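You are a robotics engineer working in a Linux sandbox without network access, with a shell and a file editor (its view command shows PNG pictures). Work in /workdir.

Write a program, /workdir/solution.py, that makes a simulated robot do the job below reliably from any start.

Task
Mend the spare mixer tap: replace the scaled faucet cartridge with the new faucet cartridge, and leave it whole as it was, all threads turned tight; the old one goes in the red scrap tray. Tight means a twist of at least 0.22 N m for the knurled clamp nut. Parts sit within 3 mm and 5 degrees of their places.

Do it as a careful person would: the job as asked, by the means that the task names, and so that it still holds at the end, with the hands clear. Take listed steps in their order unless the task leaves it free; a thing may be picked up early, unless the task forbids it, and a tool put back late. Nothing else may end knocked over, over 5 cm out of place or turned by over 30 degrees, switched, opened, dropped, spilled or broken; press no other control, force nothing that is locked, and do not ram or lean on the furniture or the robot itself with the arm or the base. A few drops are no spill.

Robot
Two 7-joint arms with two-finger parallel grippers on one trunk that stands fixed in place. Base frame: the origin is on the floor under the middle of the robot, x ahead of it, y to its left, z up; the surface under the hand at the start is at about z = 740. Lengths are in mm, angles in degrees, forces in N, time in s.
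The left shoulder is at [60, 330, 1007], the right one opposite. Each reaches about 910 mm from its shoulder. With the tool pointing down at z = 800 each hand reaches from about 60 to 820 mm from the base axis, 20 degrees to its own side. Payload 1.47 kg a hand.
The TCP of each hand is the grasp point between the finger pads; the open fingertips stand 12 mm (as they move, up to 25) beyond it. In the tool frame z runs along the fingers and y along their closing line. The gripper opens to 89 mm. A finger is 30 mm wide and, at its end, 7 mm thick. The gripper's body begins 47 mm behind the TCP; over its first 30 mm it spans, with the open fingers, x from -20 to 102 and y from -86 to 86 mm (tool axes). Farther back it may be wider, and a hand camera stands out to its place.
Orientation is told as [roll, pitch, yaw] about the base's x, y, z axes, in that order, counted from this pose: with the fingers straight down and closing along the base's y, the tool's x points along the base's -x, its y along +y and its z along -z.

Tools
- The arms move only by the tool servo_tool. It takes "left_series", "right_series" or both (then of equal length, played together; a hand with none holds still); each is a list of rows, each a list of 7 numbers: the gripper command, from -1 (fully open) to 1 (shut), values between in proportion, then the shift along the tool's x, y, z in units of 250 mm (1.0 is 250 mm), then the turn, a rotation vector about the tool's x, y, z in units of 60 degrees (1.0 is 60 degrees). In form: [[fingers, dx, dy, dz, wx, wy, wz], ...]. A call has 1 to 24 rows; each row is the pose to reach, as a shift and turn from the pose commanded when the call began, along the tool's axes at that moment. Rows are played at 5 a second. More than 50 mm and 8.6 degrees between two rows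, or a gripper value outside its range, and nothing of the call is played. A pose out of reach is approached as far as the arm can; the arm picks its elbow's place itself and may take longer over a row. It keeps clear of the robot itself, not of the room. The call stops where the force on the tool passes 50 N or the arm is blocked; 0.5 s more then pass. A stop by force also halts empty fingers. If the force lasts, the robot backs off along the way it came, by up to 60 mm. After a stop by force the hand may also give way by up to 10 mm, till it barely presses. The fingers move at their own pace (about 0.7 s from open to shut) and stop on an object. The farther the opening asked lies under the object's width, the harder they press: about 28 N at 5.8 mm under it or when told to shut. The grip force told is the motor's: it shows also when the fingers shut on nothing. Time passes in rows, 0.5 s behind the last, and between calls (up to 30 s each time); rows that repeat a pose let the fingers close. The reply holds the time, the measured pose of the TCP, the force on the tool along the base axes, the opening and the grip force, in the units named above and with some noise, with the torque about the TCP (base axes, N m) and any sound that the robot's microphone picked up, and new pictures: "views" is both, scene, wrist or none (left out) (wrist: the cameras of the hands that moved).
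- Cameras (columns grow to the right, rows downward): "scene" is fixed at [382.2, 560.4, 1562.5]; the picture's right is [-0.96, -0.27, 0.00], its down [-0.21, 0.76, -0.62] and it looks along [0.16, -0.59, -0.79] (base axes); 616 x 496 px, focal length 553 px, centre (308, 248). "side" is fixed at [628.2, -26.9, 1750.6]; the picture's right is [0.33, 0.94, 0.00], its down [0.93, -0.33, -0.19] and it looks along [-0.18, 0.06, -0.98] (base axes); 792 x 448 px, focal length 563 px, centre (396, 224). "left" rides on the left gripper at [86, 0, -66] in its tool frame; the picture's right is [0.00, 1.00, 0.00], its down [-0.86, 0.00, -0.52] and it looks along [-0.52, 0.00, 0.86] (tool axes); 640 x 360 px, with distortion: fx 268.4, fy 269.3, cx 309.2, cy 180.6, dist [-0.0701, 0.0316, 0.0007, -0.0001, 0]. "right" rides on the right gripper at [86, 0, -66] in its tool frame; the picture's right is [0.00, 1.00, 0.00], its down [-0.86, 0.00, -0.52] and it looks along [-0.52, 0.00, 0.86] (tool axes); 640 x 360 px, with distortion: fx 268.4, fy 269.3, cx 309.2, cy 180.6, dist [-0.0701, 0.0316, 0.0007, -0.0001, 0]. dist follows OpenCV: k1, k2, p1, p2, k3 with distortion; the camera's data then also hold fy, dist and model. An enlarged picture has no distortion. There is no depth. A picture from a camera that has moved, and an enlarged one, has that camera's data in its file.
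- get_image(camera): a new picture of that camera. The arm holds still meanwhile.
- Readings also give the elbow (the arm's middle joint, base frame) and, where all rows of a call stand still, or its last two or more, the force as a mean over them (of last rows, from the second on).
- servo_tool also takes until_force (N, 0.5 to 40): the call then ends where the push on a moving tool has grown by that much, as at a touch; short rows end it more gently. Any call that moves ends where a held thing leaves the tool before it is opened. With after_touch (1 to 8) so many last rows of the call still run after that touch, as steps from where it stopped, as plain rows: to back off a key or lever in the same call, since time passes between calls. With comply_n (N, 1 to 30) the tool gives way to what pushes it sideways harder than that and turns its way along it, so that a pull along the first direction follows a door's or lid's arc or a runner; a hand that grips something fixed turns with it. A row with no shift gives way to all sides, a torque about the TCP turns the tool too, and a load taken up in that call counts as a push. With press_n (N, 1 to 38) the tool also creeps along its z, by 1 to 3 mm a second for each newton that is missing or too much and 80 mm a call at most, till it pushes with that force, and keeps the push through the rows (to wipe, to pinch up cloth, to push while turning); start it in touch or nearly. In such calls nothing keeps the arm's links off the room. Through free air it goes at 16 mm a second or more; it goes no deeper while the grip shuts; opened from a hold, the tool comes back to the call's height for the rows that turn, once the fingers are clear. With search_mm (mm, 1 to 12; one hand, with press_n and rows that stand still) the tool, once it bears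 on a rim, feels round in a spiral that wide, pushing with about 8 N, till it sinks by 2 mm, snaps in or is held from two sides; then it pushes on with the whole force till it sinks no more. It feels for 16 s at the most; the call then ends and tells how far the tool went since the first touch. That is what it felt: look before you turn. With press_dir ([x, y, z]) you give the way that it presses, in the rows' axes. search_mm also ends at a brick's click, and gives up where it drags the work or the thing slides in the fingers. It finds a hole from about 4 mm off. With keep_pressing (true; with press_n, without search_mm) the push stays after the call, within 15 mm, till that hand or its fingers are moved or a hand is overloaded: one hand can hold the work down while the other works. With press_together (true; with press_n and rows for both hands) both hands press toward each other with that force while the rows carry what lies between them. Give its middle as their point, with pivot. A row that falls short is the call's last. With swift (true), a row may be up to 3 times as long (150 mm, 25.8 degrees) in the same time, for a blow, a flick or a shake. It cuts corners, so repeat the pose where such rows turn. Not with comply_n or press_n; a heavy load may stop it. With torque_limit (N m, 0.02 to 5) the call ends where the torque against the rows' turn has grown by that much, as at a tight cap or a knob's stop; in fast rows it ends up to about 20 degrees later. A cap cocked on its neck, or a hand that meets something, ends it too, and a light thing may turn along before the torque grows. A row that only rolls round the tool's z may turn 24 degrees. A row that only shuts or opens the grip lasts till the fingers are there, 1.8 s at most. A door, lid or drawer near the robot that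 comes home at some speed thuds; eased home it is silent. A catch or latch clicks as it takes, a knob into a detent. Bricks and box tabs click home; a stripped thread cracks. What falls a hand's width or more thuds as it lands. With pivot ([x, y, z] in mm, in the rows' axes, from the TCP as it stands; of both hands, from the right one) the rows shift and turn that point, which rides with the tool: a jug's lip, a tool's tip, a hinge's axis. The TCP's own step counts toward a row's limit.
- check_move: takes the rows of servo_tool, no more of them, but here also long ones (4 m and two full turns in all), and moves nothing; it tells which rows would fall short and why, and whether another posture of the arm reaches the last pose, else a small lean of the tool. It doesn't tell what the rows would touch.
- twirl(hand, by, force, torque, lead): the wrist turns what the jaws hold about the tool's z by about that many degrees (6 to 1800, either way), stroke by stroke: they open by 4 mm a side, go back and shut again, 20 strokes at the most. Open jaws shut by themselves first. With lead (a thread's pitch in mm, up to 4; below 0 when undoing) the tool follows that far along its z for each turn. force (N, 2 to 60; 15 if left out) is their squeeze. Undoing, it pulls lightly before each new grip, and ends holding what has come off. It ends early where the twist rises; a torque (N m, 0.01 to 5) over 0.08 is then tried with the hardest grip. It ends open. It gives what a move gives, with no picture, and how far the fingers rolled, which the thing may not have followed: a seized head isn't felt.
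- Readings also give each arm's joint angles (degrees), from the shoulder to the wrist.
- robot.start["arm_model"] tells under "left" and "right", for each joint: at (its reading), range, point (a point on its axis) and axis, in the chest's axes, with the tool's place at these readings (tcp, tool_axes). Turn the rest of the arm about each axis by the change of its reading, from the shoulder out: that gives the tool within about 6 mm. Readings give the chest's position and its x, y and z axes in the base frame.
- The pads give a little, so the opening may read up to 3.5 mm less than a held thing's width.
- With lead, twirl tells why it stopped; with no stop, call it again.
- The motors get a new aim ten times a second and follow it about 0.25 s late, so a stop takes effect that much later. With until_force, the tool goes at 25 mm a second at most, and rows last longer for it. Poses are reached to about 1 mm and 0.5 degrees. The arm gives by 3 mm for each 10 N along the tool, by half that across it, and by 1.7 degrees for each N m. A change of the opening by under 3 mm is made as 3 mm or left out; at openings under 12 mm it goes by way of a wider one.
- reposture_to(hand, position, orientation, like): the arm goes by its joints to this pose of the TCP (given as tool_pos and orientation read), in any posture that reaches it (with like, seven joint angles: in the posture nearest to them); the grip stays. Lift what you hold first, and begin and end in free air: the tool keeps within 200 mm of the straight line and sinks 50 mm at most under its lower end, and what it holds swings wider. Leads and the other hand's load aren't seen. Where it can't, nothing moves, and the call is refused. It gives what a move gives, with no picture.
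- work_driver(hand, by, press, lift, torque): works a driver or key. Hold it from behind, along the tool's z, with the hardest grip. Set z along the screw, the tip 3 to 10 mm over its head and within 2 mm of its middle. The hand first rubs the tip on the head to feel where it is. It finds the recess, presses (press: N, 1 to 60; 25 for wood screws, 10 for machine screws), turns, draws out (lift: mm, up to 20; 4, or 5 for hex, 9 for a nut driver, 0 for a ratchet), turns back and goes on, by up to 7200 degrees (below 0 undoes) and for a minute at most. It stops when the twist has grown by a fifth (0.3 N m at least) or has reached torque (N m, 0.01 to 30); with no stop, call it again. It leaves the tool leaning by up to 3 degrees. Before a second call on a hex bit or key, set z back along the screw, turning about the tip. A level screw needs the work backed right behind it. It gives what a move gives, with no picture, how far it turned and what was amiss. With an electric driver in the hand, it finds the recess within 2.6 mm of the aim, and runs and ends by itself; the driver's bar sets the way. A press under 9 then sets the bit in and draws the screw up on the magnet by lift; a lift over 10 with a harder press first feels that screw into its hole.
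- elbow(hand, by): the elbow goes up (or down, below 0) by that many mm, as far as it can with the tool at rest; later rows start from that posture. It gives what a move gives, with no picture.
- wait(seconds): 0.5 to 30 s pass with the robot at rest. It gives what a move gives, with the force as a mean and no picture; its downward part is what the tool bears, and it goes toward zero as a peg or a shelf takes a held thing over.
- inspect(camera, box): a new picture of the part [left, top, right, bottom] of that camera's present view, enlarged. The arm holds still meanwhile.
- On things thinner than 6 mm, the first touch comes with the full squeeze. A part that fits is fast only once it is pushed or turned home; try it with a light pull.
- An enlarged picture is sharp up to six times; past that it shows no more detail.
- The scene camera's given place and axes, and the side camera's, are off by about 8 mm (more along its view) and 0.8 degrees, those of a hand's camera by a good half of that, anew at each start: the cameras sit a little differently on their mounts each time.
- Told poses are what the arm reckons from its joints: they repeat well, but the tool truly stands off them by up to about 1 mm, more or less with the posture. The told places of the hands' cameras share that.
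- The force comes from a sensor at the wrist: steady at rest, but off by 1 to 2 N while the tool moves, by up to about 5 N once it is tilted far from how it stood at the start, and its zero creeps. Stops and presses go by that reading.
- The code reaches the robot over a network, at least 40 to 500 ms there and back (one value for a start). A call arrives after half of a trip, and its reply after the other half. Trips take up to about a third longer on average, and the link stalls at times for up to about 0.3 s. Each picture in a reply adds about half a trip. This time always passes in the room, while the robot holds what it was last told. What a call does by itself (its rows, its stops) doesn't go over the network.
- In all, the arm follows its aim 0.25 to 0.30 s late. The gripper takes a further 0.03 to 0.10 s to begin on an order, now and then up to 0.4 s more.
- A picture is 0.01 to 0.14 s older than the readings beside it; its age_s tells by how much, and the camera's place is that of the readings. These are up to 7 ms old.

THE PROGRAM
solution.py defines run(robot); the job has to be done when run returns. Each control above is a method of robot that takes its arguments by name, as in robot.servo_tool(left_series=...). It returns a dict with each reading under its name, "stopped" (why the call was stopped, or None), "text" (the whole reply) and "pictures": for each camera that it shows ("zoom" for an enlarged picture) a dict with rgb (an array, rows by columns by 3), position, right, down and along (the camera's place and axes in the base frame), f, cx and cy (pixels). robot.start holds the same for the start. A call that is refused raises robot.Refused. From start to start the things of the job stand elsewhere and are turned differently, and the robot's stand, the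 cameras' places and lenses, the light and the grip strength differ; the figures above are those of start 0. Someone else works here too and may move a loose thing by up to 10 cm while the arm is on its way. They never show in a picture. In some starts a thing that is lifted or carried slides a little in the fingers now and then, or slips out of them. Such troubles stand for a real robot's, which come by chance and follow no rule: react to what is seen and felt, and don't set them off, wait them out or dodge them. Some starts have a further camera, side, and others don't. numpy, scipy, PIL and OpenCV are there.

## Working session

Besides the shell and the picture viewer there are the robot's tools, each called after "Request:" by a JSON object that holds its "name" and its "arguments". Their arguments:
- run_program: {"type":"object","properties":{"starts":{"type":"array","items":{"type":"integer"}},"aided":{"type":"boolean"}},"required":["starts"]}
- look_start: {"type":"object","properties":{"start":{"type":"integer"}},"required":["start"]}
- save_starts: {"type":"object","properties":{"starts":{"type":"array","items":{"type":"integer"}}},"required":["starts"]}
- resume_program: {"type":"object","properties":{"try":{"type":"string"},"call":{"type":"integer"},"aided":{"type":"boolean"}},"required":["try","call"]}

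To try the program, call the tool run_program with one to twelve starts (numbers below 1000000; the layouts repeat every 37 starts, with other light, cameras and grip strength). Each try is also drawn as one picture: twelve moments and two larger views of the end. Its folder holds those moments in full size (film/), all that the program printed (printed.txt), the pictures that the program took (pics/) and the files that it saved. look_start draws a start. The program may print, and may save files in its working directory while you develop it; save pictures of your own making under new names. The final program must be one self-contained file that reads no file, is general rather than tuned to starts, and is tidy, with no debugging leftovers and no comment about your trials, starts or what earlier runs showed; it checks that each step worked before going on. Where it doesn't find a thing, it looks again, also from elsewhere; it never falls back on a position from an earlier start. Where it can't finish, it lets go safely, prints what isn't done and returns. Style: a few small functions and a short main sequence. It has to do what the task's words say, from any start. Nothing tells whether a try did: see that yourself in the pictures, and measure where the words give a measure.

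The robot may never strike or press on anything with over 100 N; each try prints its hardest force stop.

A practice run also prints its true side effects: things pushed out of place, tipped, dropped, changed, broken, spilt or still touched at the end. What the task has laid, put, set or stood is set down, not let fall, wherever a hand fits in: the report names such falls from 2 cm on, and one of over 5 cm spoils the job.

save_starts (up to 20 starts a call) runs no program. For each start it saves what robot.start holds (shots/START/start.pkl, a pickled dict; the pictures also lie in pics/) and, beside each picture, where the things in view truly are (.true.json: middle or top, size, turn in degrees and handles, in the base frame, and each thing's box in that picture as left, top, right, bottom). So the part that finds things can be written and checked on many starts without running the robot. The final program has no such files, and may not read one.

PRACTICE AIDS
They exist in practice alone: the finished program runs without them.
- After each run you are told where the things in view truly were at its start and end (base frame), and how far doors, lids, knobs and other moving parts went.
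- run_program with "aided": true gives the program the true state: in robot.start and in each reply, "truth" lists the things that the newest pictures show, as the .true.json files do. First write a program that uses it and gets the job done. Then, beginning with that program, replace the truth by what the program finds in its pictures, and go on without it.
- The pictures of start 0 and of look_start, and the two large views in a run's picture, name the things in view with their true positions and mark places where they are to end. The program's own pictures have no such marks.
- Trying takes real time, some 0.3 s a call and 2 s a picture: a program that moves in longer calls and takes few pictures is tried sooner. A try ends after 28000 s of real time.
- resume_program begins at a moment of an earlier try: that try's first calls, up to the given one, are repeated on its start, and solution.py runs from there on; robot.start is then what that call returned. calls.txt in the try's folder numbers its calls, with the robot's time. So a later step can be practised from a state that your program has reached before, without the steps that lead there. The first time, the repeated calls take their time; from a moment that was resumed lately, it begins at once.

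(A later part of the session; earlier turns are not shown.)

```bash
cd /workdir; sed -n 1,420p final.py
```

```text
"""Mend the spare mixer tap: strip it, scrap the old cartridge, fit the new one and build the tap up again.

Things are found by fitting their coloured outlines to the hand cameras' pictures. The last millimetres are felt.
Lengths are in mm, angles in degrees, forces in N.
"""
import contextlib
import itertools
from collections import namedtuple

import cv2
import numpy as np
from numpy.linalg import norm
from scipy.spatial.transform import Rotation

MAT = 748.0         # height of the work mat
CLEAR = 970.0       # at this height the hand and its load pass over the tap
REACH = 688.0       # from the shoulder, at that height
TIGHT = 0.40        # N m for the clamp nut, well over the 0.22 asked
STROKE = 300.0      # one turn of the wrist
PLAY = 26.0         # the jaws open this much wider than a part
PITCH = 1.5         # of the nut's thread
TRIES = 15          # for each step
UP = np.array([0.0, 0.0, 1.0])


class Miss(Exception):
    """A try has failed, and another may work."""


class Stuck(Exception):
    """The job cannot go on."""


# ---------------------------------------------------------------------------------------------- geometry

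def wrap(angle):
    return (angle + 180) % 360 - 180


def turn(yaw, pitch=0.0, roll=0.0):
    return Rotation.from_euler('ZYX', [yaw, pitch, roll], degrees=True).as_matrix()


class Pose(namedtuple('Pose', 'at axes')):
    """A frame. A thing's z runs up its axis and its x along the spout, the handle or the key lug.
    A hand's z runs up its fingers and its x toward its camera."""

    @property
    def yaw(self):
        return np.degrees(np.arctan2(self.axes[1, 0] - self.axes[0, 1], self.axes[0, 0] + self.axes[1, 1]))

    @property
    def lean(self):
        """What is left of its turn after the yaw, as a level rotation vector."""
        return Rotation.from_matrix(self.axes @ turn(-self.yaw)).as_rotvec(degrees=True)

    @property
    def upright(self):
        """The cosine of its tilt: 1 the right way up, 0 on its side, -1 upside down."""
        return self.axes[2, 2]

    def place(self, points):
        return np.asarray(points) @ self.axes.T + self.at

    def local(self, points):
        return (np.asarray(points) - self.at) @ self.axes

    def then(self, other):
        return Pose(self.place(other.at), self.axes @ other.axes)

    def seen_from(self, other):
        return Pose(other.local(self.at), other.axes.T @ self.axes)

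    def moved(self, way, yaw=0.0):
        return Pose(self.at + way, turn(yaw) @ self.axes)


def level(xy, z, yaw):
    return Pose(np.array([xy[0], xy[1], z], float), turn(yaw))


def axes_of(x, z):
    y = np.cross(z, x) / norm(np.cross(z, x))
    return np.column_stack([np.cross(y, z), y, z])


def apart(a, b):
    return norm(np.subtract(a[:2], b[:2]))


def box(x, y, z):
    return np.array(list(itertools.product(x, y, z)), float)


def rings(*circles):
    """Points of circles round the z axis, each given as (radius, height)."""
    angles = np.radians(np.arange(0, 360, 15))
    return np.array([(r * np.cos(a), r * np.sin(a), z) for r, z in circles for a in angles])


def slab(x, y, z, radius):
    """A box with rounded upright edges."""
    corners = box((x[0] + radius, x[1] - radius), (y[0] + radius, y[1] - radius), z)
    return (corners[:, None] + rings((radius, 0))[::2]).reshape(-1, 3)


def bar(*sections):
    """A bar along x through sections, each given as (x, half width, bottom, top)."""
    return np.vstack([box([x], (-w, w), (low, high)) for x, w, low, high in sections])


def cartridge(body, top):
    return [(body, rings((17.5, 0), (17.5, 36))), (top, rings((11.5, 36), (11.5, 50))), (top, box((-5, 5), (-5, 5), (50, 72)))]


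def fingertip(gap):
    """How far the fingertips stand beyond the TCP."""
    return np.interp(gap, [0, 22, 35, 47, 55, 70, 89], [24.5, 25.2, 24.8, 23.3, 22.1, 18.7, 12])


def fingers(gap):
    """Points of both fingers in the hand's frame."""
    tip, across = -fingertip(gap), np.linspace(-16, 16, 4)
    layers = ((tip, 8), (tip + 12, 12), (tip + 25, 16), (25, 32), (50, 50))
    finger = np.vstack([box(across, np.linspace(gap / 2, gap / 2 + thick, 3), [z]) for z, thick in layers])
    return [finger, finger * [1, -1, 1]]


GRIPPER_BODY = np.vstack([box(np.linspace(-20, 102, 9), np.linspace(-86, 86, 12), (47, 62)),
                          box(np.linspace(-40, 115, 11), np.linspace(-86, 86, 12), (77, 110, 145))])

# Each thing as convex pieces with their colours; later pieces cover earlier ones.
SHAPES = {
    'mat': [('mat', slab((-160, 160), (-390, 390), [0], 12))],
    'tap': [('wood', slab((-50, 99), (-94.5, 94.5), (0, 20), 8)), ('plate', slab((-27, 27), (-77, 77), (20, 33), 22)),
            ('any', rings((29, 26), (29, 118))), ('any', box((0, 122), (-18, 18), (60, 115))),
            ('stack', rings((29, 118), (29, 140), (19, 168))), ('stack', box((0, 88), (-14, 14), (155, 173)))],
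    'tray': [('red', slab((-53, 53), (-53, 53), (4, 25), 12))],
    'lever': [('wall', rings((17.5, 0), (15, 19))), ('metal', bar((10, 10, 12, 22), (53, 8.5, 19, 26))),
              ('metal', bar((53, 8.5, 19, 26), (83, 10, 25, 31))), ('metal', rings((15, 20), (12, 26)) - [2, 0, 0])],
    'dome': [('wall', rings((27, 0), (27, 16))), ('metal', rings((27, 17), (24.5, 27), (15, 33))), ('hole', rings((11.5, 33)))],
    'nut': [('brass', rings((23.2, 0), (23.2, 16))), ('hole', rings((10.5, 15.5)))],
    'old': cartridge('khaki', 'khaki'),
    'new': cartridge('blue', 'white'),
}
LUG = box((17, 21), (-2.5, 2.5), (24, 31.5))

# width: between the jaws. grip: the TCP over the part's foot. turns: the ways the jaws can lie.
# foot: how much of it one hand may cover and leave its top to the other. height: its top over its foot.
# tips: the opening at which the fingertips feel that top. seat: its foot over the mat when on the tap.
# proud: how far it stands over its seat until it is pressed or screwed home. perch: how far, when it rests on a rim.
Part = namedtuple('Part', 'width grip turns foot height tips seat proud perch')
PARTS = {
    'lever': Part(35, 26.5, (0, 180), 10, 26, 0, 142, 1, 10),
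    'dome': Part(54, 24.5, range(0, 360, 45), 21, 33, 24, 104, 1, 17),
    'nut': Part(47, 25, range(0, 360, 15), 14.5, 16, 34, 107, 4.5, 14),
    'old': Part(10, 77.5, range(0, 360, 90), 31, 72, 0, 84, 0, 34),
    'new': Part(10, 77.5, range(0, 360, 90), 31, 72, 0, 84, 0, 34),
}
# The ways a thing can lie, as (pitch, roll); the first is the right way up.
RESTS = {'mat': [(0, 0)], 'tap': [(0, 0)], 'tray': [(0, 0)], 'lever': [(20, 0), (183, 0), (0, 90), (0, -90)],
         'dome': [(0, 0), (180, 0), (90, 0)], 'nut': [(0, 0), (180, 0), (90, 0)],
         'old': [(0, 0), (90, 0)], 'new': [(0, 0), (90, 0)]}


def points_of(name):
    return np.vstack([piece for _, piece in SHAPES[name]])


def pieces_of(name, pose):
    return [(colour, pose.place(piece)) for colour, piece in SHAPES[name]]


def middle_of(name):
    points = points_of(name)
    return (points.min(0) + points.max(0)) / 2 * [1, 1, name in PARTS]


def resting(name, xy, floor, axes):
    """The pose of a thing that lies on a level floor with its middle over xy."""
    middle = axes @ middle_of(name)
    lowest = (points_of(name) @ axes[2]).min() * (name in PARTS)
    return Pose(np.array([xy[0] - middle[0], xy[1] - middle[1], floor - lowest]), axes)


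# ------------------------------------------------------------------------------------------------ vision

# Each colour as a band of log(red / blue), counted from the mat's value. Shadows leave this ratio as it is.
BANDS = {'mat': (-0.15, 0.15), 'metal': (0.2, 0.68), 'wood': (0.45, 1.35), 'brass': (1.0, 9), 'blue': (-9, -0.25),
         'white': (0.12, 0.6), 'khaki': (0.25, 1.3), 'hole': (-9, 0.22), 'wall': (0.15, 1.2)}
# The least score at which a thing counts as found.
FOUND = {'mat': 0.4, 'tap': 0.62, 'tray': 0.5, 'lever': 0.52, 'dome': 0.48, 'nut': 0.4, 'old': 0.65, 'new': 0.4}


class View:
    """A picture as maps that tell, from -1 to 1, how well each pixel has each colour."""

    def __init__(self, picture, shift=0.0, tint=(0.0, 0.0)):
        lens = np.array([[picture['f'], 0, picture['cx']], [0, picture['fy'], picture['cy']], [0, 0, 1]])
        self.rgb = cv2.undistort(picture['rgb'], lens, np.array(picture['dist']))
        self.origin, self.focal = np.array(picture['position']) + shift, picture['f']
        self.matrix = lens @ np.array([picture['right'], picture['down'], picture['along']])
        logs = np.log(cv2.GaussianBlur(self.rgb.astype(np.float32), (0, 0), 0.8) + 6)
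        self.warmth = logs[..., 0] - logs[..., 2] - tint[0]
        self.redness = logs[..., 0] - logs[..., 1] - tint[1]
        red, glare = np.clip((self.redness - 0.8) / 0.1, -1, 1), np.clip((logs[..., 0] - 5.44) / 0.06, -1, 1)
        self.maps = {colour: np.clip(np.minimum(self.warmth - low, high - self.warmth) / 0.08, -1, -red)
                     for colour, (low, high) in BANDS.items()}
        self.maps.update({shiny: np.maximum(self.maps[shiny], np.minimum(glare, -red)) for shiny in ('metal', 'brass', 'white')})
        self.maps.update(dict.fromkeys(('any', 'plate', 'stack'), red * np.nan))
        self.maps.update(red=red, wall=np.clip(self.maps['wall'], 0, 0.5), mat=np.maximum(self.maps['mat'], red))
        self.glaring, self.seen = glare > -1, np.ones_like(red)

    def project(self, points):
        rays = (np.asarray(points) - self.origin) @ self.matrix.T
        return rays[..., :2] / np.maximum(rays[..., 2:], 5)

    def scale(self, point):
        """Pixels for each mm at a point."""
        return self.focal / norm(point - self.origin)

    def share(self, points):
        """How many of some points lie within the picture, from 0 to 1."""
        pixels = self.project(points)
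        return ((pixels > 0) & (pixels < self.seen.shape[::-1])).all(1).mean()

    def mask(self, points, margin=0, corner=(0, 0), shape=None):
        mask = np.zeros(shape or self.seen.shape, np.uint8)
        outline = cv2.convexHull(np.round((self.project(points) - corner) * 16).astype(np.int32))
        cv2.fillConvexPoly(mask, outline, 1, shift=4)
        if margin:
            cv2.polylines(mask, [outline], True, 1, 2 * margin, shift=4)
        return mask > 0

    def hide(self, points):
        self.seen[self.mask(points, 2)] = 0

    def match(self, pieces, rim=3.0):
        """How well coloured pieces, and a rim of other colour round them, agree with the picture: from -1 to 1."""
        points = np.vstack([piece for _, piece in pieces])
        pixels, margin = self.project(points), max(2, round(rim * self.scale(points.mean(0))))
        low = np.maximum(pixels.min(0) - margin, 0).astype(int)
        high = np.minimum(pixels.max(0) + margin + 2, self.seen.shape[::-1]).astype(int)
        if (high - low).min() < 4:
            return -1.0
        window = np.s_[low[1]:high[1], low[0]:high[0]]
        agreement = np.full(self.seen[window].shape, np.nan, np.float32)
        for sign, grown in ((-1, margin), (1, 0)):
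            for colour, piece in pieces:
                np.copyto(agreement, sign * self.maps[colour][window], where=self.mask(piece, grown, low, agreement.shape))
        in_picture = min(1, 2 * np.prod(high - low) / np.prod(np.ptp(pixels, axis=0) + 2 * margin))
        return float(np.nansum(agreement * self.seen[window]) / max(1, np.isfinite(agreement).sum()) * in_picture)


def climb(score, steps, start=(0, 0, 0)):
    """Pattern search for the highest score. Gives the place and the score."""
    best, top = np.array(start, float), score(start)
    ways = [sign * way for way in np.diag(steps) if way.any() for sign in (1, -1)]
    for size in 0.5 ** np.arange(6):
        gained = True
        while gained:
            gained = False
            for way in ways:
                value = score(best + size * way)
                if value > top:
                    best, top, gained = best + size * way, value, True
    return best, top


def best_of(fits):
    return max(fits, key=lambda fit: fit[1], default=(None, -1))


def is_round(name, axes):
    return name in ('nut', 'dome', 'new') and abs(axes[2, 2]) > 0.9


def refine(view, name, pose, step=2.0):
    """Slide and turn a pose till it fits the picture best. Gives the pose and its score."""
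    arm = pose.axes @ middle_of(name)

    def tried(change):
        return pose.moved([change[0], change[1], 0] + arm - turn(change[2]) @ arm, change[2])
    steps = [step, step, 0 if is_round(name, pose.axes) else min(8, 4 * step)]
    change, score = climb(lambda change: view.match(pieces_of(name, tried(change))), steps)
    return tried(change), score


def search(view, name, floor, rests, former_yaw=0):
    """Try a thing, in some ways to lie, wherever the picture shows its colour. Gives the best pose and its score."""
    step = {'mat': 80, 'tap': 30, 'tray': 25}.get(name, 12)
    colour = next(colour for colour, _ in SHAPES[name] if colour != 'wall')
    shown, height, places = view.maps[colour] * view.seen > 0, middle_of(name)[2], []
    for xy in box(np.arange(300, 850, step), np.arange(-600, 500, step), [0])[:, :2]:
        if floor(xy):
            middle = np.array([*xy, floor(xy) + height])
            (u, v), r = view.project(middle).astype(int), int(1.4 * step * view.scale(middle)) + 1
            if shown[max(v - r, 0):max(v + r, 0), max(u - r, 0):max(u + r, 0)].sum() > r * r / 2:
                places.append(xy)
    fits = []
    for rest in rests:
        yaws = [former_yaw] if is_round(name, turn(0, *rest)) else range(0, 360, 20)
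        rough = []
        for axes in [turn(yaw, *rest) for yaw in yaws]:
            poses = [resting(name, xy, floor(xy), axes) for xy in places]
            rough += sorted(((view.match(pieces_of(name, pose), step / 3), pose) for pose in poses), key=lambda fit: -fit[0])[:2]
        fits += [refine(view, name, pose, step / 3) for _, pose in sorted(rough, key=lambda fit: -fit[0])[:8]]
    return best_of((pose, score * view.share(pose.place(points_of(name))) ** (name in PARTS)) for pose, score in fits)


def mat_tint(view):
    """The colour of the mat, which is the coolest large surface on the table."""
    pixels = view.project(box(range(330, 820, 10), range(-600, 450, 10), [MAT])).astype(int)
    u, v = pixels[((pixels > 0) & (pixels < view.seen.shape[::-1])).all(1)].T
    mat = abs(view.warmth[v, u] - np.percentile(view.warmth[v, u], 20)) < 0.1
    return np.median(view.warmth[v, u][mat]), np.median(view.redness[v, u][mat])


def camera_shift(view, pose):
    """How far a hand's camera sits from its told place, from where the wide open fingertips show."""
    light = view.rgb.max(2).astype(np.float32)
    black, bright = np.percentile(light[-len(light) // 5:], 15), np.percentile(light, 60)
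    view.maps['dark'] = np.clip(1 - 2.5 * (light - black) / (bright - black), -1, 1)
    tips = [[('any', box((-19, 19), (side * 41, side * 56), (2, 10))),
             ('dark', box((-15, 15), (side * 44.45, side * 51.45), (-12, 2)))] for side in (1, -1)]

    def score(shift):
        return sum(view.match([(colour, pose.place(piece - shift)) for colour, piece in tip], 2.5) for tip in tips)
    starts = sorted(box(*[range(-15, 16, 5)] * 3), key=score)[-8:]
    return best_of(climb(score, [2, 2, 2], start) for start in starts)[0]


# ------------------------------------------------------------------------------------------------ motion

class Hand:
    """An arm with its gripper and its camera. load names the part that it holds, and grasp is its pose on that part."""

    def __init__(self, robot, side):
        self.robot, self.side, self.sign = robot, side, 1 if side == 'left' else -1
        self.shoulder = np.array([60.0, 330.0 * self.sign])
        self.load = self.grasp = self.other = None
        self.opening, self.width, self.heard, self.cramped = 89, 0, '', False
        self.read(robot.start)
        plain = View(robot.start['pictures'][side])
        self.tint, self.camera = mat_tint(plain), camera_shift(plain, self.pose)
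        self.first_view = self.view(robot.start)

    def read(self, reply):
        roll, pitch, yaw = reply[self.side + '_orientation']
        self.pose = Pose(np.array(reply[self.side + '_tool_pos'], float), turn(yaw + 180, -pitch, -roll))
        self.force, self.twist = np.array(reply[self.side + '_force']), reply[self.side + '_moment'][2]
        self.gap, self.joints = reply[self.side + '_finger_gap'], reply[self.side + '_joint angles']
        self.heard += ''.join(line for line in reply.get('text', '').splitlines() if 'heard' in line)

    def view(self, reply=None):
        """A picture from the hand's camera, less what the fingers and their load cover."""
        reply = reply or self.robot.get_image(camera=self.side)
        view = View(reply['pictures'][self.side], self.pose.axes @ self.camera, self.tint)
        for points in fingers(self.gap):
            view.hide(self.pose.place(points))
        if self.load:
            view.hide(self.pose.place(self.grasp.local(points_of(self.load))))
        return view

    def bearing(self, at):
        return np.degrees(np.arctan2(at[1] - self.shoulder[1], at[0] - self.shoulder[0]))

    def wrist(self, pose):
        return wrap(pose.yaw - self.bearing(pose.at))

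    def reaches(self, pose):
        centre = pose.place(247 * UP)
        return abs(self.wrist(pose)) < 170 and np.hypot(apart(centre, self.shoulder) - 76, centre[2] - 1007) < 636

    def can_take(self, name, pose):
        at_ease = 420 < apart(pose.at, self.shoulder) < REACH - 10
        return at_ease and any(self.reaches(pose.then(grasp)) for grasp in grasps(name, pose)[0])

    def over(self, at, yaw=None):
        """The highest pose of use over a place. Unless a yaw is asked, the camera is on the shoulder's side."""
        height = 760 + np.sqrt(max(646 ** 2 - (apart(at, self.shoulder) - 76) ** 2, 0))
        return level(at, min(height, CLEAR), self.bearing(at) - 150 * self.sign if yaw is None else yaw)

    def play(self, rows, **options):
        """Run rows of shifts and turns in the hand's frame. Gives why the call stopped, if it did."""
        rows = np.array(rows, float) / [250, -250, -250, 60, -60, -60]
        series = [[1 - self.opening / 44.5, *row] for row in rows.tolist()]
        reply = self.robot.servo_tool(**{self.side + '_series': series}, **options)
        self.read(reply)
        stopped = reply['stopped'] or ''
        if self.load and (self.gap < self.width - 4 or 'left the tool' in stopped):
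            self.let_go()
            raise Miss('the fingers are empty')
        return '' if 'left the tool' in stopped else stopped

    def jaws(self, opening):
        if opening != self.opening:
            self.opening = opening
            self.play([[0] * 6])

    def open_for(self, width):
        self.width = width
        self.jaws(width + PLAY)

    def shut(self, name):
        """Shut on a part, and give way to it if it pushes from the side."""
        free = self.force
        self.jaws(0)
        if abs(self.gap - self.width) > 4.5:
            self.let_go()
            raise Miss('the grip is not right')
        self.load = name
        for _ in range(2):
            push = (self.force - free) @ self.pose.axes[:, 1]
            if abs(push) > 2:
                self.play([[0, 0.25 * push, 0, 0, 0, 0]] * 2)

    def let_go(self):
        self.load = None
        self.open_for(self.width)
```

```bash
cd /workdir; sed -n 420,780p final.py
```

```text
        self.open_for(self.width)

    def back_off(self, by):
        self.play([[0, 0, by * share, 0, 0, 0] for share in (0.5, 1)])

    def laying(self, at, floor):
        """The pose in which the load is set down at a place."""
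        tipped = turn(0, *RESTS[self.load][0]) if self.grasp.upright > 0.8 else np.eye(3)
        return resting(self.load, at, floor, self.over(at).axes @ self.grasp.axes.T @ tipped)

    def press(self, force, rows=10, **options):
        return self.play([[0] * 6] * rows, press_n=force, **options)

    def stroke(self, by, rise=0.0, pace=23.5, **options):
        """Roll about the hand's own axis, anticlockwise from above."""
        count = max(1, int(np.ceil(abs(by) / pace)))
        return self.play(np.outer(np.arange(1, count + 1) / count, [0, 0, rise, 0, 0, by]), **options)

    def feel(self, at, force=4):
        """Creep to a place, unless something is in the way. Tells whether it was."""
        way = self.pose.local(at)
        count = int(np.clip(np.ceil(norm(way) / 4), 1, 24))
        return bool(self.play(np.outer(np.arange(1, count + 1) / count, [*way, 0, 0, 0]), until_force=force))

    def move(self, target, within=1.2):
        """Go straight to a pose. The wrist turns the way that keeps it in its range."""
        for _ in range(5):
            here = self.pose
            way, tip = target.at - here.at, target.lean - here.lean
            swing = self.wrist(target) - self.wrist(here) + self.bearing(target.at) - self.bearing(here.at)
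            angle = norm(tip) + abs(swing)
            if norm(way) < within and np.hypot(norm(tip), swing) < 0.7 * within:
                return
            count = int(1.5 * max(norm(way) / 48, angle / 8.2)) + 1
            steps, rows = np.linspace(0, 1, min(count, 23) + 1)[1:], []
            for share in (3 * steps ** 2 - 2 * steps ** 3) * min(1, 23 / count):
                axes = Rotation.from_rotvec(here.lean + share * tip, degrees=True).as_matrix() @ turn(here.yaw + share * swing)
                rows.append([*share * way @ here.axes, *Rotation.from_matrix(here.axes.T @ axes).as_rotvec(degrees=True)])
            if self.play(rows + rows[-1:]):
                raise Miss('the hand met something')
        if norm(target.at - self.pose.at) > within + 3:
            self.cramped = True
            raise Miss('the arm fell short')

    def unfold(self, toward):
        """Bring the arm, high over the bench, into the posture with the upper arm leaning forward, if it finds a way."""
        bearing = -self.sign * np.clip(-self.sign * self.bearing(toward), -10, 45)
        x, y = self.shoulder + 560 * turn(bearing)[:2, 0]
        self.cramped = False
        with contextlib.suppress(self.robot.Refused):
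            self.read(self.robot.reposture_to(hand=self.side, position=[x, y, 1050], orientation=[0, 0, bearing + 30 * self.sign],
                                              like=[-self.sign * bearing, 20, 0, 80, 0, 80, -150]))

    def rise(self):
        """Get clear of the bench and of the other hand, with the fingers pointing down."""
        if self.pose.upright < 0.5:
            self.move(self.pose.then(level((0, 0), 130, 0)), 10)
            self.move(self.over(self.pose.at), 6)
        top = self.over(self.pose.at, self.pose.yaw)
        if self.pose.at[2] < top.at[2] - 6:
            self.move(top, 6)

    def park(self):
        home = level((300, 420 * self.sign), 1020, 180 + 45 * self.sign)
        if apart(self.pose.at, home.at) > 30:
            self.rise()
            self.move(home, 15)

    def travel(self, target, within=1.2):
        """Go to a pose: up, across and down, with the other hand out of the way."""
        self.other.park()
        top = self.over(target.at, target.yaw)
        swing = self.wrist(top) - self.wrist(self.pose)
        if apart(self.pose.at, top.at) > 10 or abs(swing) > 20 or self.cramped or self.pose.upright < 0.5:
            self.rise()
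            if self.cramped or (self.joints[1] < 0 and apart(top.at, self.shoulder) > 500):
                self.unfold(top.at)
            swing = self.wrist(top) - self.wrist(self.pose)
            if abs(swing) > 45:
                self.stroke(swing)
            self.move(top, 6)
        self.move(target, within)


# --------------------------------------------------------------------------------------------- the bench

class Bench:
    """The two hands, and what is known of the things before them."""

    def __init__(self, robot):
        self.hands = right, left = Hand(robot, 'right'), Hand(robot, 'left')
        right.other, left.other = left, right
        self.worker, self.eye = None, right                 # the hand that works at the tap, and the one that looks
        self.poses = {}                                     # of the things that stand loose
        self.on_tap = {'lever', 'dome', 'nut', 'old'}
        self.fallen = set()                                 # the parts that were lost, and may lie any way up
        self.needed, self.best = dict(FOUND), 0             # a search in vain lowers the score needed to the best it saw
        self.pushes = []                                    # from where the part that is wanted has been pushed
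        self.failures = 0                                   # of the step at hand
        self.seated = {}                                    # for each seat, the height felt before the tap was stripped

    def covers(self, name, at, margin=0, piece=0):
        outline, local = SHAPES[name][piece][1][:, :2], self.poses[name].local([at[0], at[1], MAT])[:2]
        return bool((local > outline.min(0) - margin).all() and (local < outline.max(0) + margin).all())

    def floor(self, name, at):
        """The height at which a thing would lie at a place, or None where it is not sought."""
        if name != 'mat' and not self.covers('mat', at, 25):
            return None
        ledges = (('tap', 0, 20), ('tap', 1, 33), ('tray', 0, 4)) * (name in PARTS)
        return MAT + max((rise for other, piece, rise in ledges if self.covers(other, at, 0, piece)), default=0)

    def screen(self, view, name):
        """Blank out of a view what could be taken for a part: the table, glare on the base and tray, and the other things.
        On the base, khaki has to be greener than the wood."""
        mat, base, tray = (view.mask(self.poses[ground].place(SHAPES[ground][0][1] * size))
                           for ground, size in (('mat', 0.97), ('tap', 1), ('tray', 1)))
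        view.seen *= mat & ~((base | tray) & view.glaring)
        view.maps['khaki'][base] = np.clip((0.43 * view.warmth - view.redness) / 0.02, -1, view.maps['khaki'])[base]
        grounds = ('mat', 'red', 'wood') + ('plate',) * (name not in ('lever', 'dome'))
        for other, pose in self.poses.items():
            for colour, piece in pieces_of(other, pose):
                if other != name and colour not in grounds:
                    view.hide(piece)

    def spot(self, views, name):
        """Find a thing in some views: where it was, or else anywhere. Tells whether it shows."""
        for view in views:
            if name in PARTS:
                self.screen(view, name)
        pose, score = best_of(refine(view, name, self.poses[name]) for view in views if name in self.poses)
        if score < FOUND[name] + 0.1 or name in self.fallen:
            rests = RESTS[name] if name in self.fallen else RESTS[name][:1]
            yaw = pose.yaw if pose else 0
            other, rival = best_of(search(view, name, lambda at: self.floor(name, at), rests, yaw) for view in views)
            if rival > score + 0.08 * (score > FOUND[name]):
                pose, score = other, rival
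        self.best = max(self.best, score)
        if score < self.needed[name]:
            return False
        self.poses[name] = pose
        if score > FOUND[name]:
            self.needed[name] = FOUND[name]
        return True

    def look(self, name, at):
        """Look for a thing from over a place, or from as near to it as a hand gets."""
        if name == 'tap' and self.worker:
            self.eye = self.worker
        elif apart(at, self.eye.shoulder) > max(REACH + 10, apart(at, self.eye.other.shoulder)):
            self.eye = self.eye.other
        hand = self.eye
        way = np.subtract(at[:2], hand.shoulder)
        hand.travel(hand.over(hand.shoulder + way * min(1, REACH / norm(way))), 6)
        return self.spot([hand.view()], name)

    def locate(self, name):
        """Find a thing and see it from above. If it is not at its last place, look from all over the bench."""
        last = self.poses[name].at if name in self.poses else self.eye.pose.at
        places = sorted(box((460, 640), range(-400, 401, 200), [0]), key=lambda at: apart(at, last))
        if name in PARTS and name not in self.poses:
            self.fallen.add(name)
        self.best = 0
        for at in [last] + places:
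            for _ in range(4):
                if not self.look(name, at):
                    break
                if apart(self.poses[name].at, at) < 30:
                    self.on_tap.discard(name)
                    return self.poses[name]
                at = self.poses[name].at
        if name in PARTS:
            self.poses.pop(name, None)
            self.on_tap |= self.fallen & {name}
        self.needed[name] = FOUND[name] * np.clip(0.65 * self.best / FOUND[name], 0.42, 1)
        raise Miss(f'cannot see the {name}')

    def verify(self, view, name, within):
        """Find a part in a view from close by. It has to be about where it was."""
        self.screen(view, name)
        pose, score = refine(view, name, self.poses[name])
        if score < 0.25 * self.needed[name] / FOUND[name] or apart(pose.at, self.poses[name].at) > within:
            raise Miss('it is not where it was')
        self.poses[name] = pose
        return pose

    def room(self, points, but=None):
        """The least distance from points to the things that rise above the lowest, and to the leaflet behind the mat."""
        least = (self.poses['mat'].at[0] + 170 + 0.55 * (points[:, 2] - 740) - points[:, 0]).min()
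        for name, pose in [*self.poses.items(), *((name, self.seat(name)) for name in self.on_tap)]:
            frame = level(pose.at, 0, pose.yaw)
            local = frame.local(points)
            for colour, piece in pieces_of(name, pose):
                low, high = frame.local(piece).min(0), frame.local(piece).max(0)
                if name != but and colour not in ('mat', 'stack') and high[2] > points[:, 2].min():
                    outside = np.maximum((low - local) * [1, 1, 0], local - high)
                    within_rim = (-outside[:, :2].max(1) - 4) * (name == 'tray')
                    least = min(least, np.maximum(norm(outside.clip(0), axis=1), within_rim).min())
        return least

    def elbow_room(self, hand, name, pose, gap):
        """The room that a hand has at a pose by a part; none if it cannot get there. The fingers need less than the body."""
        body, tips = pose.place(GRIPPER_BODY), pose.place(np.vstack(fingers(gap)))
        return min(self.room(body, name), self.room(tips, name) + 3) if hand.reaches(pose) else 0

    def free_spot(self, hand, users):
        """A pose on the mat for a hand's load: clear of all else, in reach of its users, and near the tap.
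        The little ground that both hands reach is kept for passing things between them."""
        name, choices = hand.load, []
        for x, y, _ in box(range(-110, 111, 20), range(-320, 321, 20), [0]):
            pose = hand.laying(self.poses['mat'].place([x, y, 0]), MAT)
            at = pose.at
            if all(user.can_take(name, pose) for user in users) and apart(at, hand.pose.at) > 90:
                room = min(self.room(np.vstack([pose.place(points_of(name)), pose.at + rings((50, 5), (25, 5))])),
                           self.elbow_room(hand, name, pose.then(hand.grasp), hand.width + PLAY), 120 - abs(x), 35)
                shared = apart(at, hand.other.shoulder) < REACH + 40
                if room > 5:
                    choices.append((pose, room - 0.03 * apart(at, self.poses['tap'].at) - 0.07 * abs(x + 10) - 18 * shared))
        if not choices:
            raise Stuck('there is no free place on the mat')
        return best_of(choices)[0]

    def seat(self, name):
        """A part's pose on the tap. A cartridge's key lug points away from the spout."""
        return self.poses['tap'].then(level((0, 0), PARTS[name].seat, 180 * (name in ('old', 'new'))))


# ------------------------------------------------------------------------------------- handling the parts

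def grip(hand, name, grasp, quarter=0):
    """Shut on a part. A first grip and a quarter turn to a second one bring its axis onto the hand's."""
    hand.shut(name)
    if quarter:
        hand.let_go()
        hand.stroke(quarter)
        hand.shut(name)
    hand.grasp = grasp.then(level((0, 0), 0, quarter))


def find_lug(bench, hand):
    """Turn the hand over the new cartridge till its key lug shows, and take the cartridge's yaw from that."""
    for by in (0, 100, 200, 300):
        pose = bench.poses['new']
        high = hand.over(pose.at)
        eye = level(pose.at, min(pose.at[2] + 160, high.at[2]), high.yaw + by * hand.sign)
        if bench.elbow_room(hand, 'new', eye, hand.gap) < 10:
            eye = hand.over(pose.at, eye.yaw)
        hand.travel(eye, 6)
        view = hand.view()
        pose = refine(view, 'new', pose)[0]
        turned = [pose._replace(axes=turn(eye.yaw + off)) for off in range(-60, 61)]
        pose, score = best_of((pose, view.match([('white', pose.place(LUG))], 2)) for pose in turned)
        if score > 0.42:
            bench.poses['new'] = pose
            return
    raise Miss('cannot see the key lug')


def grasps(name, pose):
    """The poses of a hand on a part as it lies, and the width between the jaws. A fallen part is taken by its foot."""
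    part = PARTS[name]
    if pose.upright > 0.8:
        return [level((0, 0), part.grip, by) for by in part.turns], part.width
    if pose.upright < -0.8:
        tips, (x, y, _), turns = pose.place(part.foot * UP), pose.axes[:, 1], part.turns
    else:
        tips, (x, y, _), turns = pose.place((part.foot - 15) * UP) - 9 * UP, pose.axes[:, 2], (0, 180)
    width, yaw = np.ptp(SHAPES[name][0][1][:, 0]), np.degrees(np.arctan2(y, x))
    return [level(tips, tips[2] + fingertip(width), yaw + by).seen_from(pose) for by in turns], width


def hinders(grasp):
    """Whether a hand has its camera over its load's top, in the other hand's way."""
    return grasp.axes[2, 0] > 0.8


def turned_over(bench, hand, view, name):
    """Tell whether a part that lies flat is the other way up than it looked, and put its pose right.
    The lever has a red dot on top, and fingertips sink into an upturned nut or dome."""
    pose, part, start = bench.poses[name], PARTS[name], hand.pose
    if name in ('old', 'new') or abs(pose.upright) < 0.8:
        return False
    middle = pose.place(middle_of(name))
    floor = bench.floor(name, middle) or MAT
    if name == 'lever':
        dots = cv2.morphologyEx(view.redness, cv2.MORPH_TOPHAT, np.ones((13, 13)))
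        right_way = dots[view.mask(pose.place(rings((32, part.height * (pose.upright > 0)))))].max() > 0.45
    else:
        hand.jaws(0)
        right_way = hand.feel([*middle[:2], floor + part.height + fingertip(0) - 8])
        hand.move(start, 3)
    if right_way == (pose.upright > 0):
        return False
    bench.poses[name] = resting(name, middle, floor, turn(pose.yaw + 180, *RESTS[name][not right_way]))
    return True


def pushes_along(bench, hand, name, way):
    """The poses from which the shut fingers can move a part one way, each with its merit.
    They push it from behind, the lower the surer; or, failing that, they drag it by its top."""
    pose = bench.poses[name]
    points, core = pose.place(points_of(name)), pose.place(SHAPES[name][0][1]).mean(0)
    in_lane = points[abs(np.cross(points - core, way)[:, 2]) < 25]
    behind, bottom, top = core + way * (min((in_lane - core) @ way) - 22), points[:, 2].min(), points[:, 2].max()
    places = [(behind, MAT + height, False) for height in (6, 26, 39)] + [(core, max(top, MAT + 26), True)]
    for (at, height, drags), yaw, lean in itertools.product(places, range(0, 360, 30), (0, 20)):
        tips = np.array([at[0], at[1], height + lean / 4])
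        if drags or bottom < tips[2] < top - 5:
            start = Pose(tips, turn(yaw, lean)).then(level((0, 0), fingertip(0), 0))
            room = min(bench.elbow_room(hand, name, start.moved(by * way), 0) for by in (0, 35, 70))
            tried = sum(norm(start.at - earlier) < 18 for earlier in bench.pushes)
            if room > 4:
                yield (start, way, drags), min(room, 15) - 0.1 * lean - (40 if drags else 0.7 * (tips[2] - bottom)) - 25 * tried


def push_clear(bench, hand, name):
    """Push a part toward open ground on the mat. Tells whether there was a way to do it."""
    pose, pushes = bench.poses[name], []
    choices, width = grasps(name, pose)
    for way in rings((1, 0)):
        end = pose.moved(55 * way)
        gain = min(20, max(bench.elbow_room(hand, name, end.then(grasp), width + PLAY) for grasp in choices))
        gain += sum(min(10, bench.room(pose.place(points_of(name)) + by * way, name)) for by in (10, 30, 55))
        gain += 0.1 * (apart(end.at, bench.poses['tap'].at) - abs(end.at[0] - bench.poses['mat'].at[0]))
        if bench.covers('mat', end.at, -30):
            pushes += [(push, gain + merit) for push, merit in pushes_along(bench, hand, name, way)]
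    if not pushes:
        return False
    start, way, drags = best_of(pushes)[0]
    bench.pushes.append(start.at)
    bench.fallen.add(name)
    hand.jaws(0)
    hand.travel(start.moved(45 * UP), 3)
    hand.feel(start.at - 15 * drags * UP, 5)
    if drags:
        hand.press(4, 3)
        hand.play(np.outer(np.arange(1, 15) * 5, [*way @ hand.pose.axes, 0, 0, 0]), press_n=4)
    else:
        hand.feel(hand.pose.at + 70 * way, 8)
        hand.feel(hand.pose.at - 8 * way, 8)
    return True


def pick_up(bench, hand, name, sure=False):
    """Take a loose part, looking at it again on the way down."""
    if name == 'new' and bench.poses[name].upright > 0.8:
        find_lug(bench, hand)
    pose = bench.poses[name]
    choices, width = grasps(name, pose)

    def room(grasp, by=0):
        return bench.elbow_room(hand, name, pose.then(grasp).moved(0, by), width + PLAY)

    def swing(grasp, by=0):
        return hand.wrist(pose.then(grasp).moved(0, by)) - hand.wrist(hand.pose)
    grasp = max(choices, key=lambda grasp: min(room(grasp), 20) - 0.02 * abs(swing(grasp)) - 12 * hinders(grasp))
    cramped = room(grasp) < 4 or (name in bench.fallen and bench.room(pose.place(points_of(name)), name) < 3)
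    if (room(grasp) < 1 or (cramped and len(bench.pushes) < 3)) and push_clear(bench, hand, name):
        raise Miss('it had to be pushed clear')
    if room(grasp) < 1:
        raise Miss('there is no room to take it')
```

```bash
cd /workdir; sed -n 780,1100p final.py
```

```text
        raise Miss('there is no room to take it')
    quarters = [q for q in (90, -90) if len(choices) > 2 and abs(swing(grasp, q) - swing(grasp)) < 100
                and min(room(grasp, q / 2), room(grasp, q)) > 8]
    hand.open_for(width)
    hand.travel(pose.then(grasp).moved(45 * UP), 3)
    view = hand.view()
    target = bench.verify(view, name, 15).then(grasp)
    if name in bench.fallen and not sure and turned_over(bench, hand, view, name):
        return pick_up(bench, hand, name, True)
    hand.open_for(width)
    hand.move(target.moved(45 * UP), 2)
    if hand.feel(target.at, 5) and hand.pose.at[2] > target.at[2] + 3:
        raise Miss('the fingers met something')
    if bench.failures % 3 < 2:      # now and then the look from above has to do, as a shiny part may mirror other colours
        hand.move(bench.verify(hand.view(), name, 6).then(grasp))
    grip(hand, name, grasp, *quarters[:1])
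    del bench.poses[name]
    bench.pushes = []


def put_down(bench, hand, pose):
    """Set a hand's load down by feel. One that touches early hangs askew, and a light push turns it flat."""
    name, target, bench.eye = hand.load, pose.then(hand.grasp), hand
    hand.travel(target.moved(min(70, hand.over(target.at).at[2] - target.at[2]) * UP), 3)
    if not hand.feel(target.at - 15 * UP):
        raise Miss('there is nothing under it')
    if hand.pose.at[2] > target.at[2] + 20:
        hand.feel(target.at + 5 * UP, 10)
        bench.fallen.add(name)
    hand.let_go()
    bench.poses[name] = pose
    bench.locate(name)


def hand_over(bench, giver):
    """Turn a part that is held the wrong way so that its top faces the other hand, which takes it from there."""
    name, taker, held = giver.load, giver.other, giver.grasp
    ahead, side, top = turn(0, 5).T * [[1], [taker.sign], [1]]
    axes = axes_of(top, side) @ axes_of(held.axes[:, 0 if held.upright < -0.8 else 2], UP).T
    pose = Pose(np.array([np.clip(bench.poses['mat'].at[0] - 40, 460, 505), 0, 1060]), axes)
    target = Pose(pose.place(PARTS[name].grip * UP), axes_of(ahead, side))
    giver.rise()
    giver.unfold(pose.at)
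    giver.move(pose.then(held))
    taker.open_for(PARTS[name].width)
    taker.move(target.moved(220 * side), 6)
    taker.move(target.moved(50 * side))
    if taker.feel(target.at, 5) and norm(taker.pose.at - target.at) > 16:
        raise Miss('the other hand met something')
    taker.shut(name)
    taker.grasp = target.seen_from(pose)
    giver.let_go()
    giver.back_off(60)


def hover(bench):
    """Bring the worker over the tap. Where the fingers felt its axis is kept, unless the picture shows it moved."""
    felt = bench.poses['tap'].at
    if apart(bench.locate('tap').at, felt) < 5:
        bench.poses['tap'] = bench.poses['tap']._replace(at=felt)


def feel_top(bench, name):
    """Touch a part on the tap with the fingertips. Gives how far it stands over its seat."""
    hand, part = bench.worker, PARTS[name]
    hover(bench)
    seat = bench.seat(name)
    top = seat.place((part.height + fingertip(part.tips)) * UP)
    along_spout = [hand.over(top, seat.yaw + by) for by in (0, 180)]
    hand.jaws(part.tips)
    hand.travel(min(along_spout, key=lambda pose: abs(hand.wrist(pose) + 120 * hand.sign)))
    seated = top + bench.seated.get(part.seat, -1) * UP
    hand.feel(seated - 7 * UP)
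    if hand.pose.at[2] < seated[2] - 2.2:
        bench.on_tap.discard(name)
        raise Miss('it is not on the tap')
    return hand.pose.at[2] - top[2]


def regrip(bench, wrist):
    """Let the nut go, turn the wrist to an angle and take the nut again."""
    hand = bench.worker
    height = hand.pose.at[2]
    hand.let_go()
    hand.stroke(wrist - hand.wrist(hand.pose))
    hand.move(level(bench.poses['tap'].at, height, hand.pose.yaw))
    hand.shut('nut')


def unscrew(bench, risen):
    """Undo the nut stroke by stroke, till it follows a light pull. At the thread's end it may catch and turn the tap."""
    hand, lead = bench.worker, PITCH * STROKE / 360
    for _ in range(9):
        near_end, start = risen > PARTS['nut'].proud - 1.2, hand.pose.at
        if near_end:
            if not hand.feel(start + 10 * UP, 8):
                return
            hand.feel(start, 8)
        regrip(bench, -STROKE / 2)
        hand.stroke(STROKE, lead, torque_limit=0.5 if near_end else 2)
        risen += lead
    hand.let_go()
    raise Miss('it does not come undone')


def take_off(bench, name):
    """Take the topmost part off the tap."""
    hand, part = bench.worker, PARTS[name]
    height = feel_top(bench, name)
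    seated = bench.seated.setdefault(part.seat, height)
    hand.back_off(4)
    hand.open_for(part.width)
    seat = bench.seat(name).moved(height * UP)
    if hand.feel(seat.place(part.grip * UP), 5) and hand.pose.at[2] > seat.at[2] + part.grip + 3:
        raise Miss('the fingers met something')
    quarter = 0 if name == 'lever' else -90 * np.sign(hand.wrist(hand.pose))
    grip(hand, name, level((0, 0), part.grip, hand.pose.yaw - seat.yaw), quarter)
    if quarter:
        bench.poses['tap'].at[:2] = hand.pose.at[:2]
    if name == 'nut':
        unscrew(bench, height - seated)
    start = hand.pose.at
    if hand.feel(start + min(40, CLEAR - start[2]) * UP, 25) or hand.force[2] < -5:
        hand.feel(start, 25)
        hand.let_go()
        raise Miss('it does not come off')
    bench.on_tap.discard(name)


def set_on(bench, name):
    """Lower the worker's load onto its seat. Where it meets a rim, feel for the way in. Then let go."""
    hand, part, seat = bench.worker, PARTS[name], bench.seat(name)
    if name == 'nut' or (name == 'dome' and not hand.reaches(seat.then(hand.grasp))):
        seat = level(seat.at, seat.at[2], hand.over(seat.at).yaw - hand.grasp.yaw)
    target = seat.then(hand.grasp)
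    hand.travel(hand.over(target.at, target.yaw))
    hand.heard = ''
    if not hand.feel(target.at - 10 * UP):
        raise Miss('the tap is not there')
    if hand.pose.at[2] > target.at[2] + part.proud + 3:
        hand.press(8, 5)
    rim, caught = target.at[2] + part.perch - 4, name in ('nut', 'dome')
    for _ in range(2):
        height = hand.pose.at[2]
        if height > rim:
            caught |= 'held from two sides' in hand.press(8, 3, search_mm=6)
        if hand.pose.at[2] > height - 3:
            break
    if hand.pose.at[2] > rim + 15 * caught:
        raise Miss('it does not go on')
    hand.let_go()
    bench.on_tap.add(name)


def tighten(hand):
    """Turn on by small steps while the twist on the resting wrist grows. Tells whether it is enough."""
    for step in range(16):
        hand.play([[0, 0, 0, 0, 0, -2.5]] * 4)
        if hand.twist > TIGHT or (step > 2 and hand.twist < 0.08) or hand.wrist(hand.pose) < -165:
            break
    return hand.twist > 0.75 * TIGHT


def screw_on(bench, height):
    """Run the nut down stroke by stroke, slowly on the last half turn, and tighten it."""
    hand, turned = bench.worker, 0
    hand.back_off(10)
    hand.jaws(0)        # on the square stem: this turns the cartridge to the middle of its play
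    hand.open_for(PARTS['nut'].width)
    hand.feel(bench.seat('nut').place((height + PARTS['nut'].grip) * UP), 5)
    thread = 360 * PARTS['nut'].proud / PITCH
    for _ in range(16):
        if not hand.load or hand.wrist(hand.pose) < 10 - STROKE / 2:
            regrip(bench, STROKE / 2)
        start = hand.wrist(hand.pose)
        by = start + STROKE / 2
        if not turned:
            stopped = hand.stroke(-by, press_n=4, torque_limit=0.5)
        elif turned + by < thread - 120:
            stopped = hand.stroke(-by, -PITCH * by / 360, torque_limit=0.5)
        else:
            stopped = hand.stroke(-min(by, 150), -PITCH * min(by, 150) / 360, 6.5, torque_limit=0.15)
        if stopped and tighten(hand):
            return hand.let_go()
        turned += start - hand.wrist(hand.pose)
    hand.let_go()
    raise Miss('it does not get tight')


def press_home(hand):
    """Push a part down with the fingertips till it is heard to snap in."""
    for force in (26, 34):
        hand.press(force)
        hand.back_off(force)
        if 'snap' in hand.heard:
            return
    raise Miss('it does not snap in')


def lay_aside(bench, name, users):
    """See that a part lies on the mat, if it is on the tap or in a hand."""
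    if name in bench.on_tap:
        take_off(bench, name)
    for hand in bench.hands:
        if hand.load == name:
            put_down(bench, hand, bench.free_spot(hand, {hand, *users}))


def fetch(bench, hand, name):
    """Get a loose part into a hand, the right way up. The other hand helps where it lies out of reach or the wrong way."""
    for _ in range(5):
        bench.eye = hand
        bench.locate(name)
        finder = bench.eye
        pick_up(bench, finder, name)
        fit_for_use = finder.grasp.upright > 0.8 or name == 'old'
        if fit_for_use and finder is hand:
            return
        if not fit_for_use and not hinders(finder.grasp):
            hand_over(bench, finder)
        lay_aside(bench, name, [hand])
    raise Miss('cannot get hold of it')


# ------------------------------------------------------------------------------------------------- steps

def survey(bench, name):
    """Find a thing in the first pictures, or look round for it."""
    if bench.failures or not bench.spot([hand.first_view for hand in bench.hands], name):
        bench.locate(name)


def approach(bench, name):
    """Choose the hand that works at the tap: the right one, unless that is at the end of its reach."""
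    bench.eye = min(bench.hands, key=lambda hand: max(apart(bench.poses[name].at, hand.shoulder), REACH - 25))
    bench.locate(name)
    bench.worker = bench.eye


def remove(bench, name):
    """Take a part off the tap, and see it lie on the mat."""
    lay_aside(bench, name, [])
    if name not in bench.poses:
        bench.locate(name)


def scrap(bench, name):
    """Take a part off the tap, and see it lie in the tray."""
    hand = min(bench.hands, key=lambda hand: apart(bench.poses['tray'].at, hand.shoulder))
    if apart(bench.poses['tray'].at, bench.worker.shoulder) < REACH:
        hand = bench.worker
    if name in bench.on_tap:
        take_off(bench, name)
    if hand.load != name:
        lay_aside(bench, name, [hand])
        if bench.failures and bench.covers('tray', bench.locate(name).place(middle_of(name))):
            return
        fetch(bench, hand, name)
    bench.eye = hand
    put_down(bench, hand, hand.laying(bench.locate('tray').at, MAT + 4))
    if not bench.covers('tray', bench.poses[name].at):
        raise Miss('it is not in the tray')


def fit(bench, name):
    """Put a part on the tap, screw or press it home, and feel that it is as low as the one taken off."""
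    hand, part = bench.worker, PARTS[name]
    seated = bench.seated[part.seat]
    if name not in bench.on_tap or bench.failures % 2 == 0:
        lay_aside(bench, name, [hand])
        if bench.failures and name in bench.poses:
            hover(bench)
        fetch(bench, hand, name)
        set_on(bench, name)
    height = feel_top(bench, name)
    if name != 'new' and height < seated + part.proud + 4:
        if name == 'nut':
            screw_on(bench, height)
        else:
            press_home(hand)
        height = feel_top(bench, name)
    if abs(height - seated) > 2.2:
        raise Miss('it is not down on its seat')


def persist(bench, step, name):
    """Try a step till it works."""
    bench.failures = 0
    while bench.failures < TRIES:
        try:
            return step(bench, name)
        except Miss as miss:
            bench.failures += 1
            print(f'{step.__name__} {name}: {miss}')
    raise Stuck(f'{TRIES} tries have failed')


def withdraw(bench):
    """Set down whatever is held, and take the hands away."""
    for hand in sorted(bench.hands, key=lambda hand: not hand.load):
        try:
            if hand.load:
                put_down(bench, hand, bench.free_spot(hand, [hand]))
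            hand.park()
        except (Miss, Stuck, hand.robot.Refused) as trouble:
            print(f'the {hand.side} hand could not withdraw: {trouble}')


def run(robot):
    bench = Bench(robot)
    steps = [(survey, 'mat'), (survey, 'tap'), (survey, 'tray'), (survey, 'new'), (approach, 'tap'),
             (remove, 'lever'), (remove, 'dome'), (remove, 'nut'), (scrap, 'old'),
             (fit, 'new'), (fit, 'nut'), (fit, 'dome'), (fit, 'lever')]
    try:
        while steps:
            persist(bench, *steps[0])
            steps.pop(0)
        print('The tap is mended.')
    except Exception as trouble:    # whatever it is, the hands still have to let go and withdraw
        print(f'Stopped: {trouble}. Not done:', ', '.join(f'{step.__name__} {name}' for step, name in steps))
    withdraw(bench)
```

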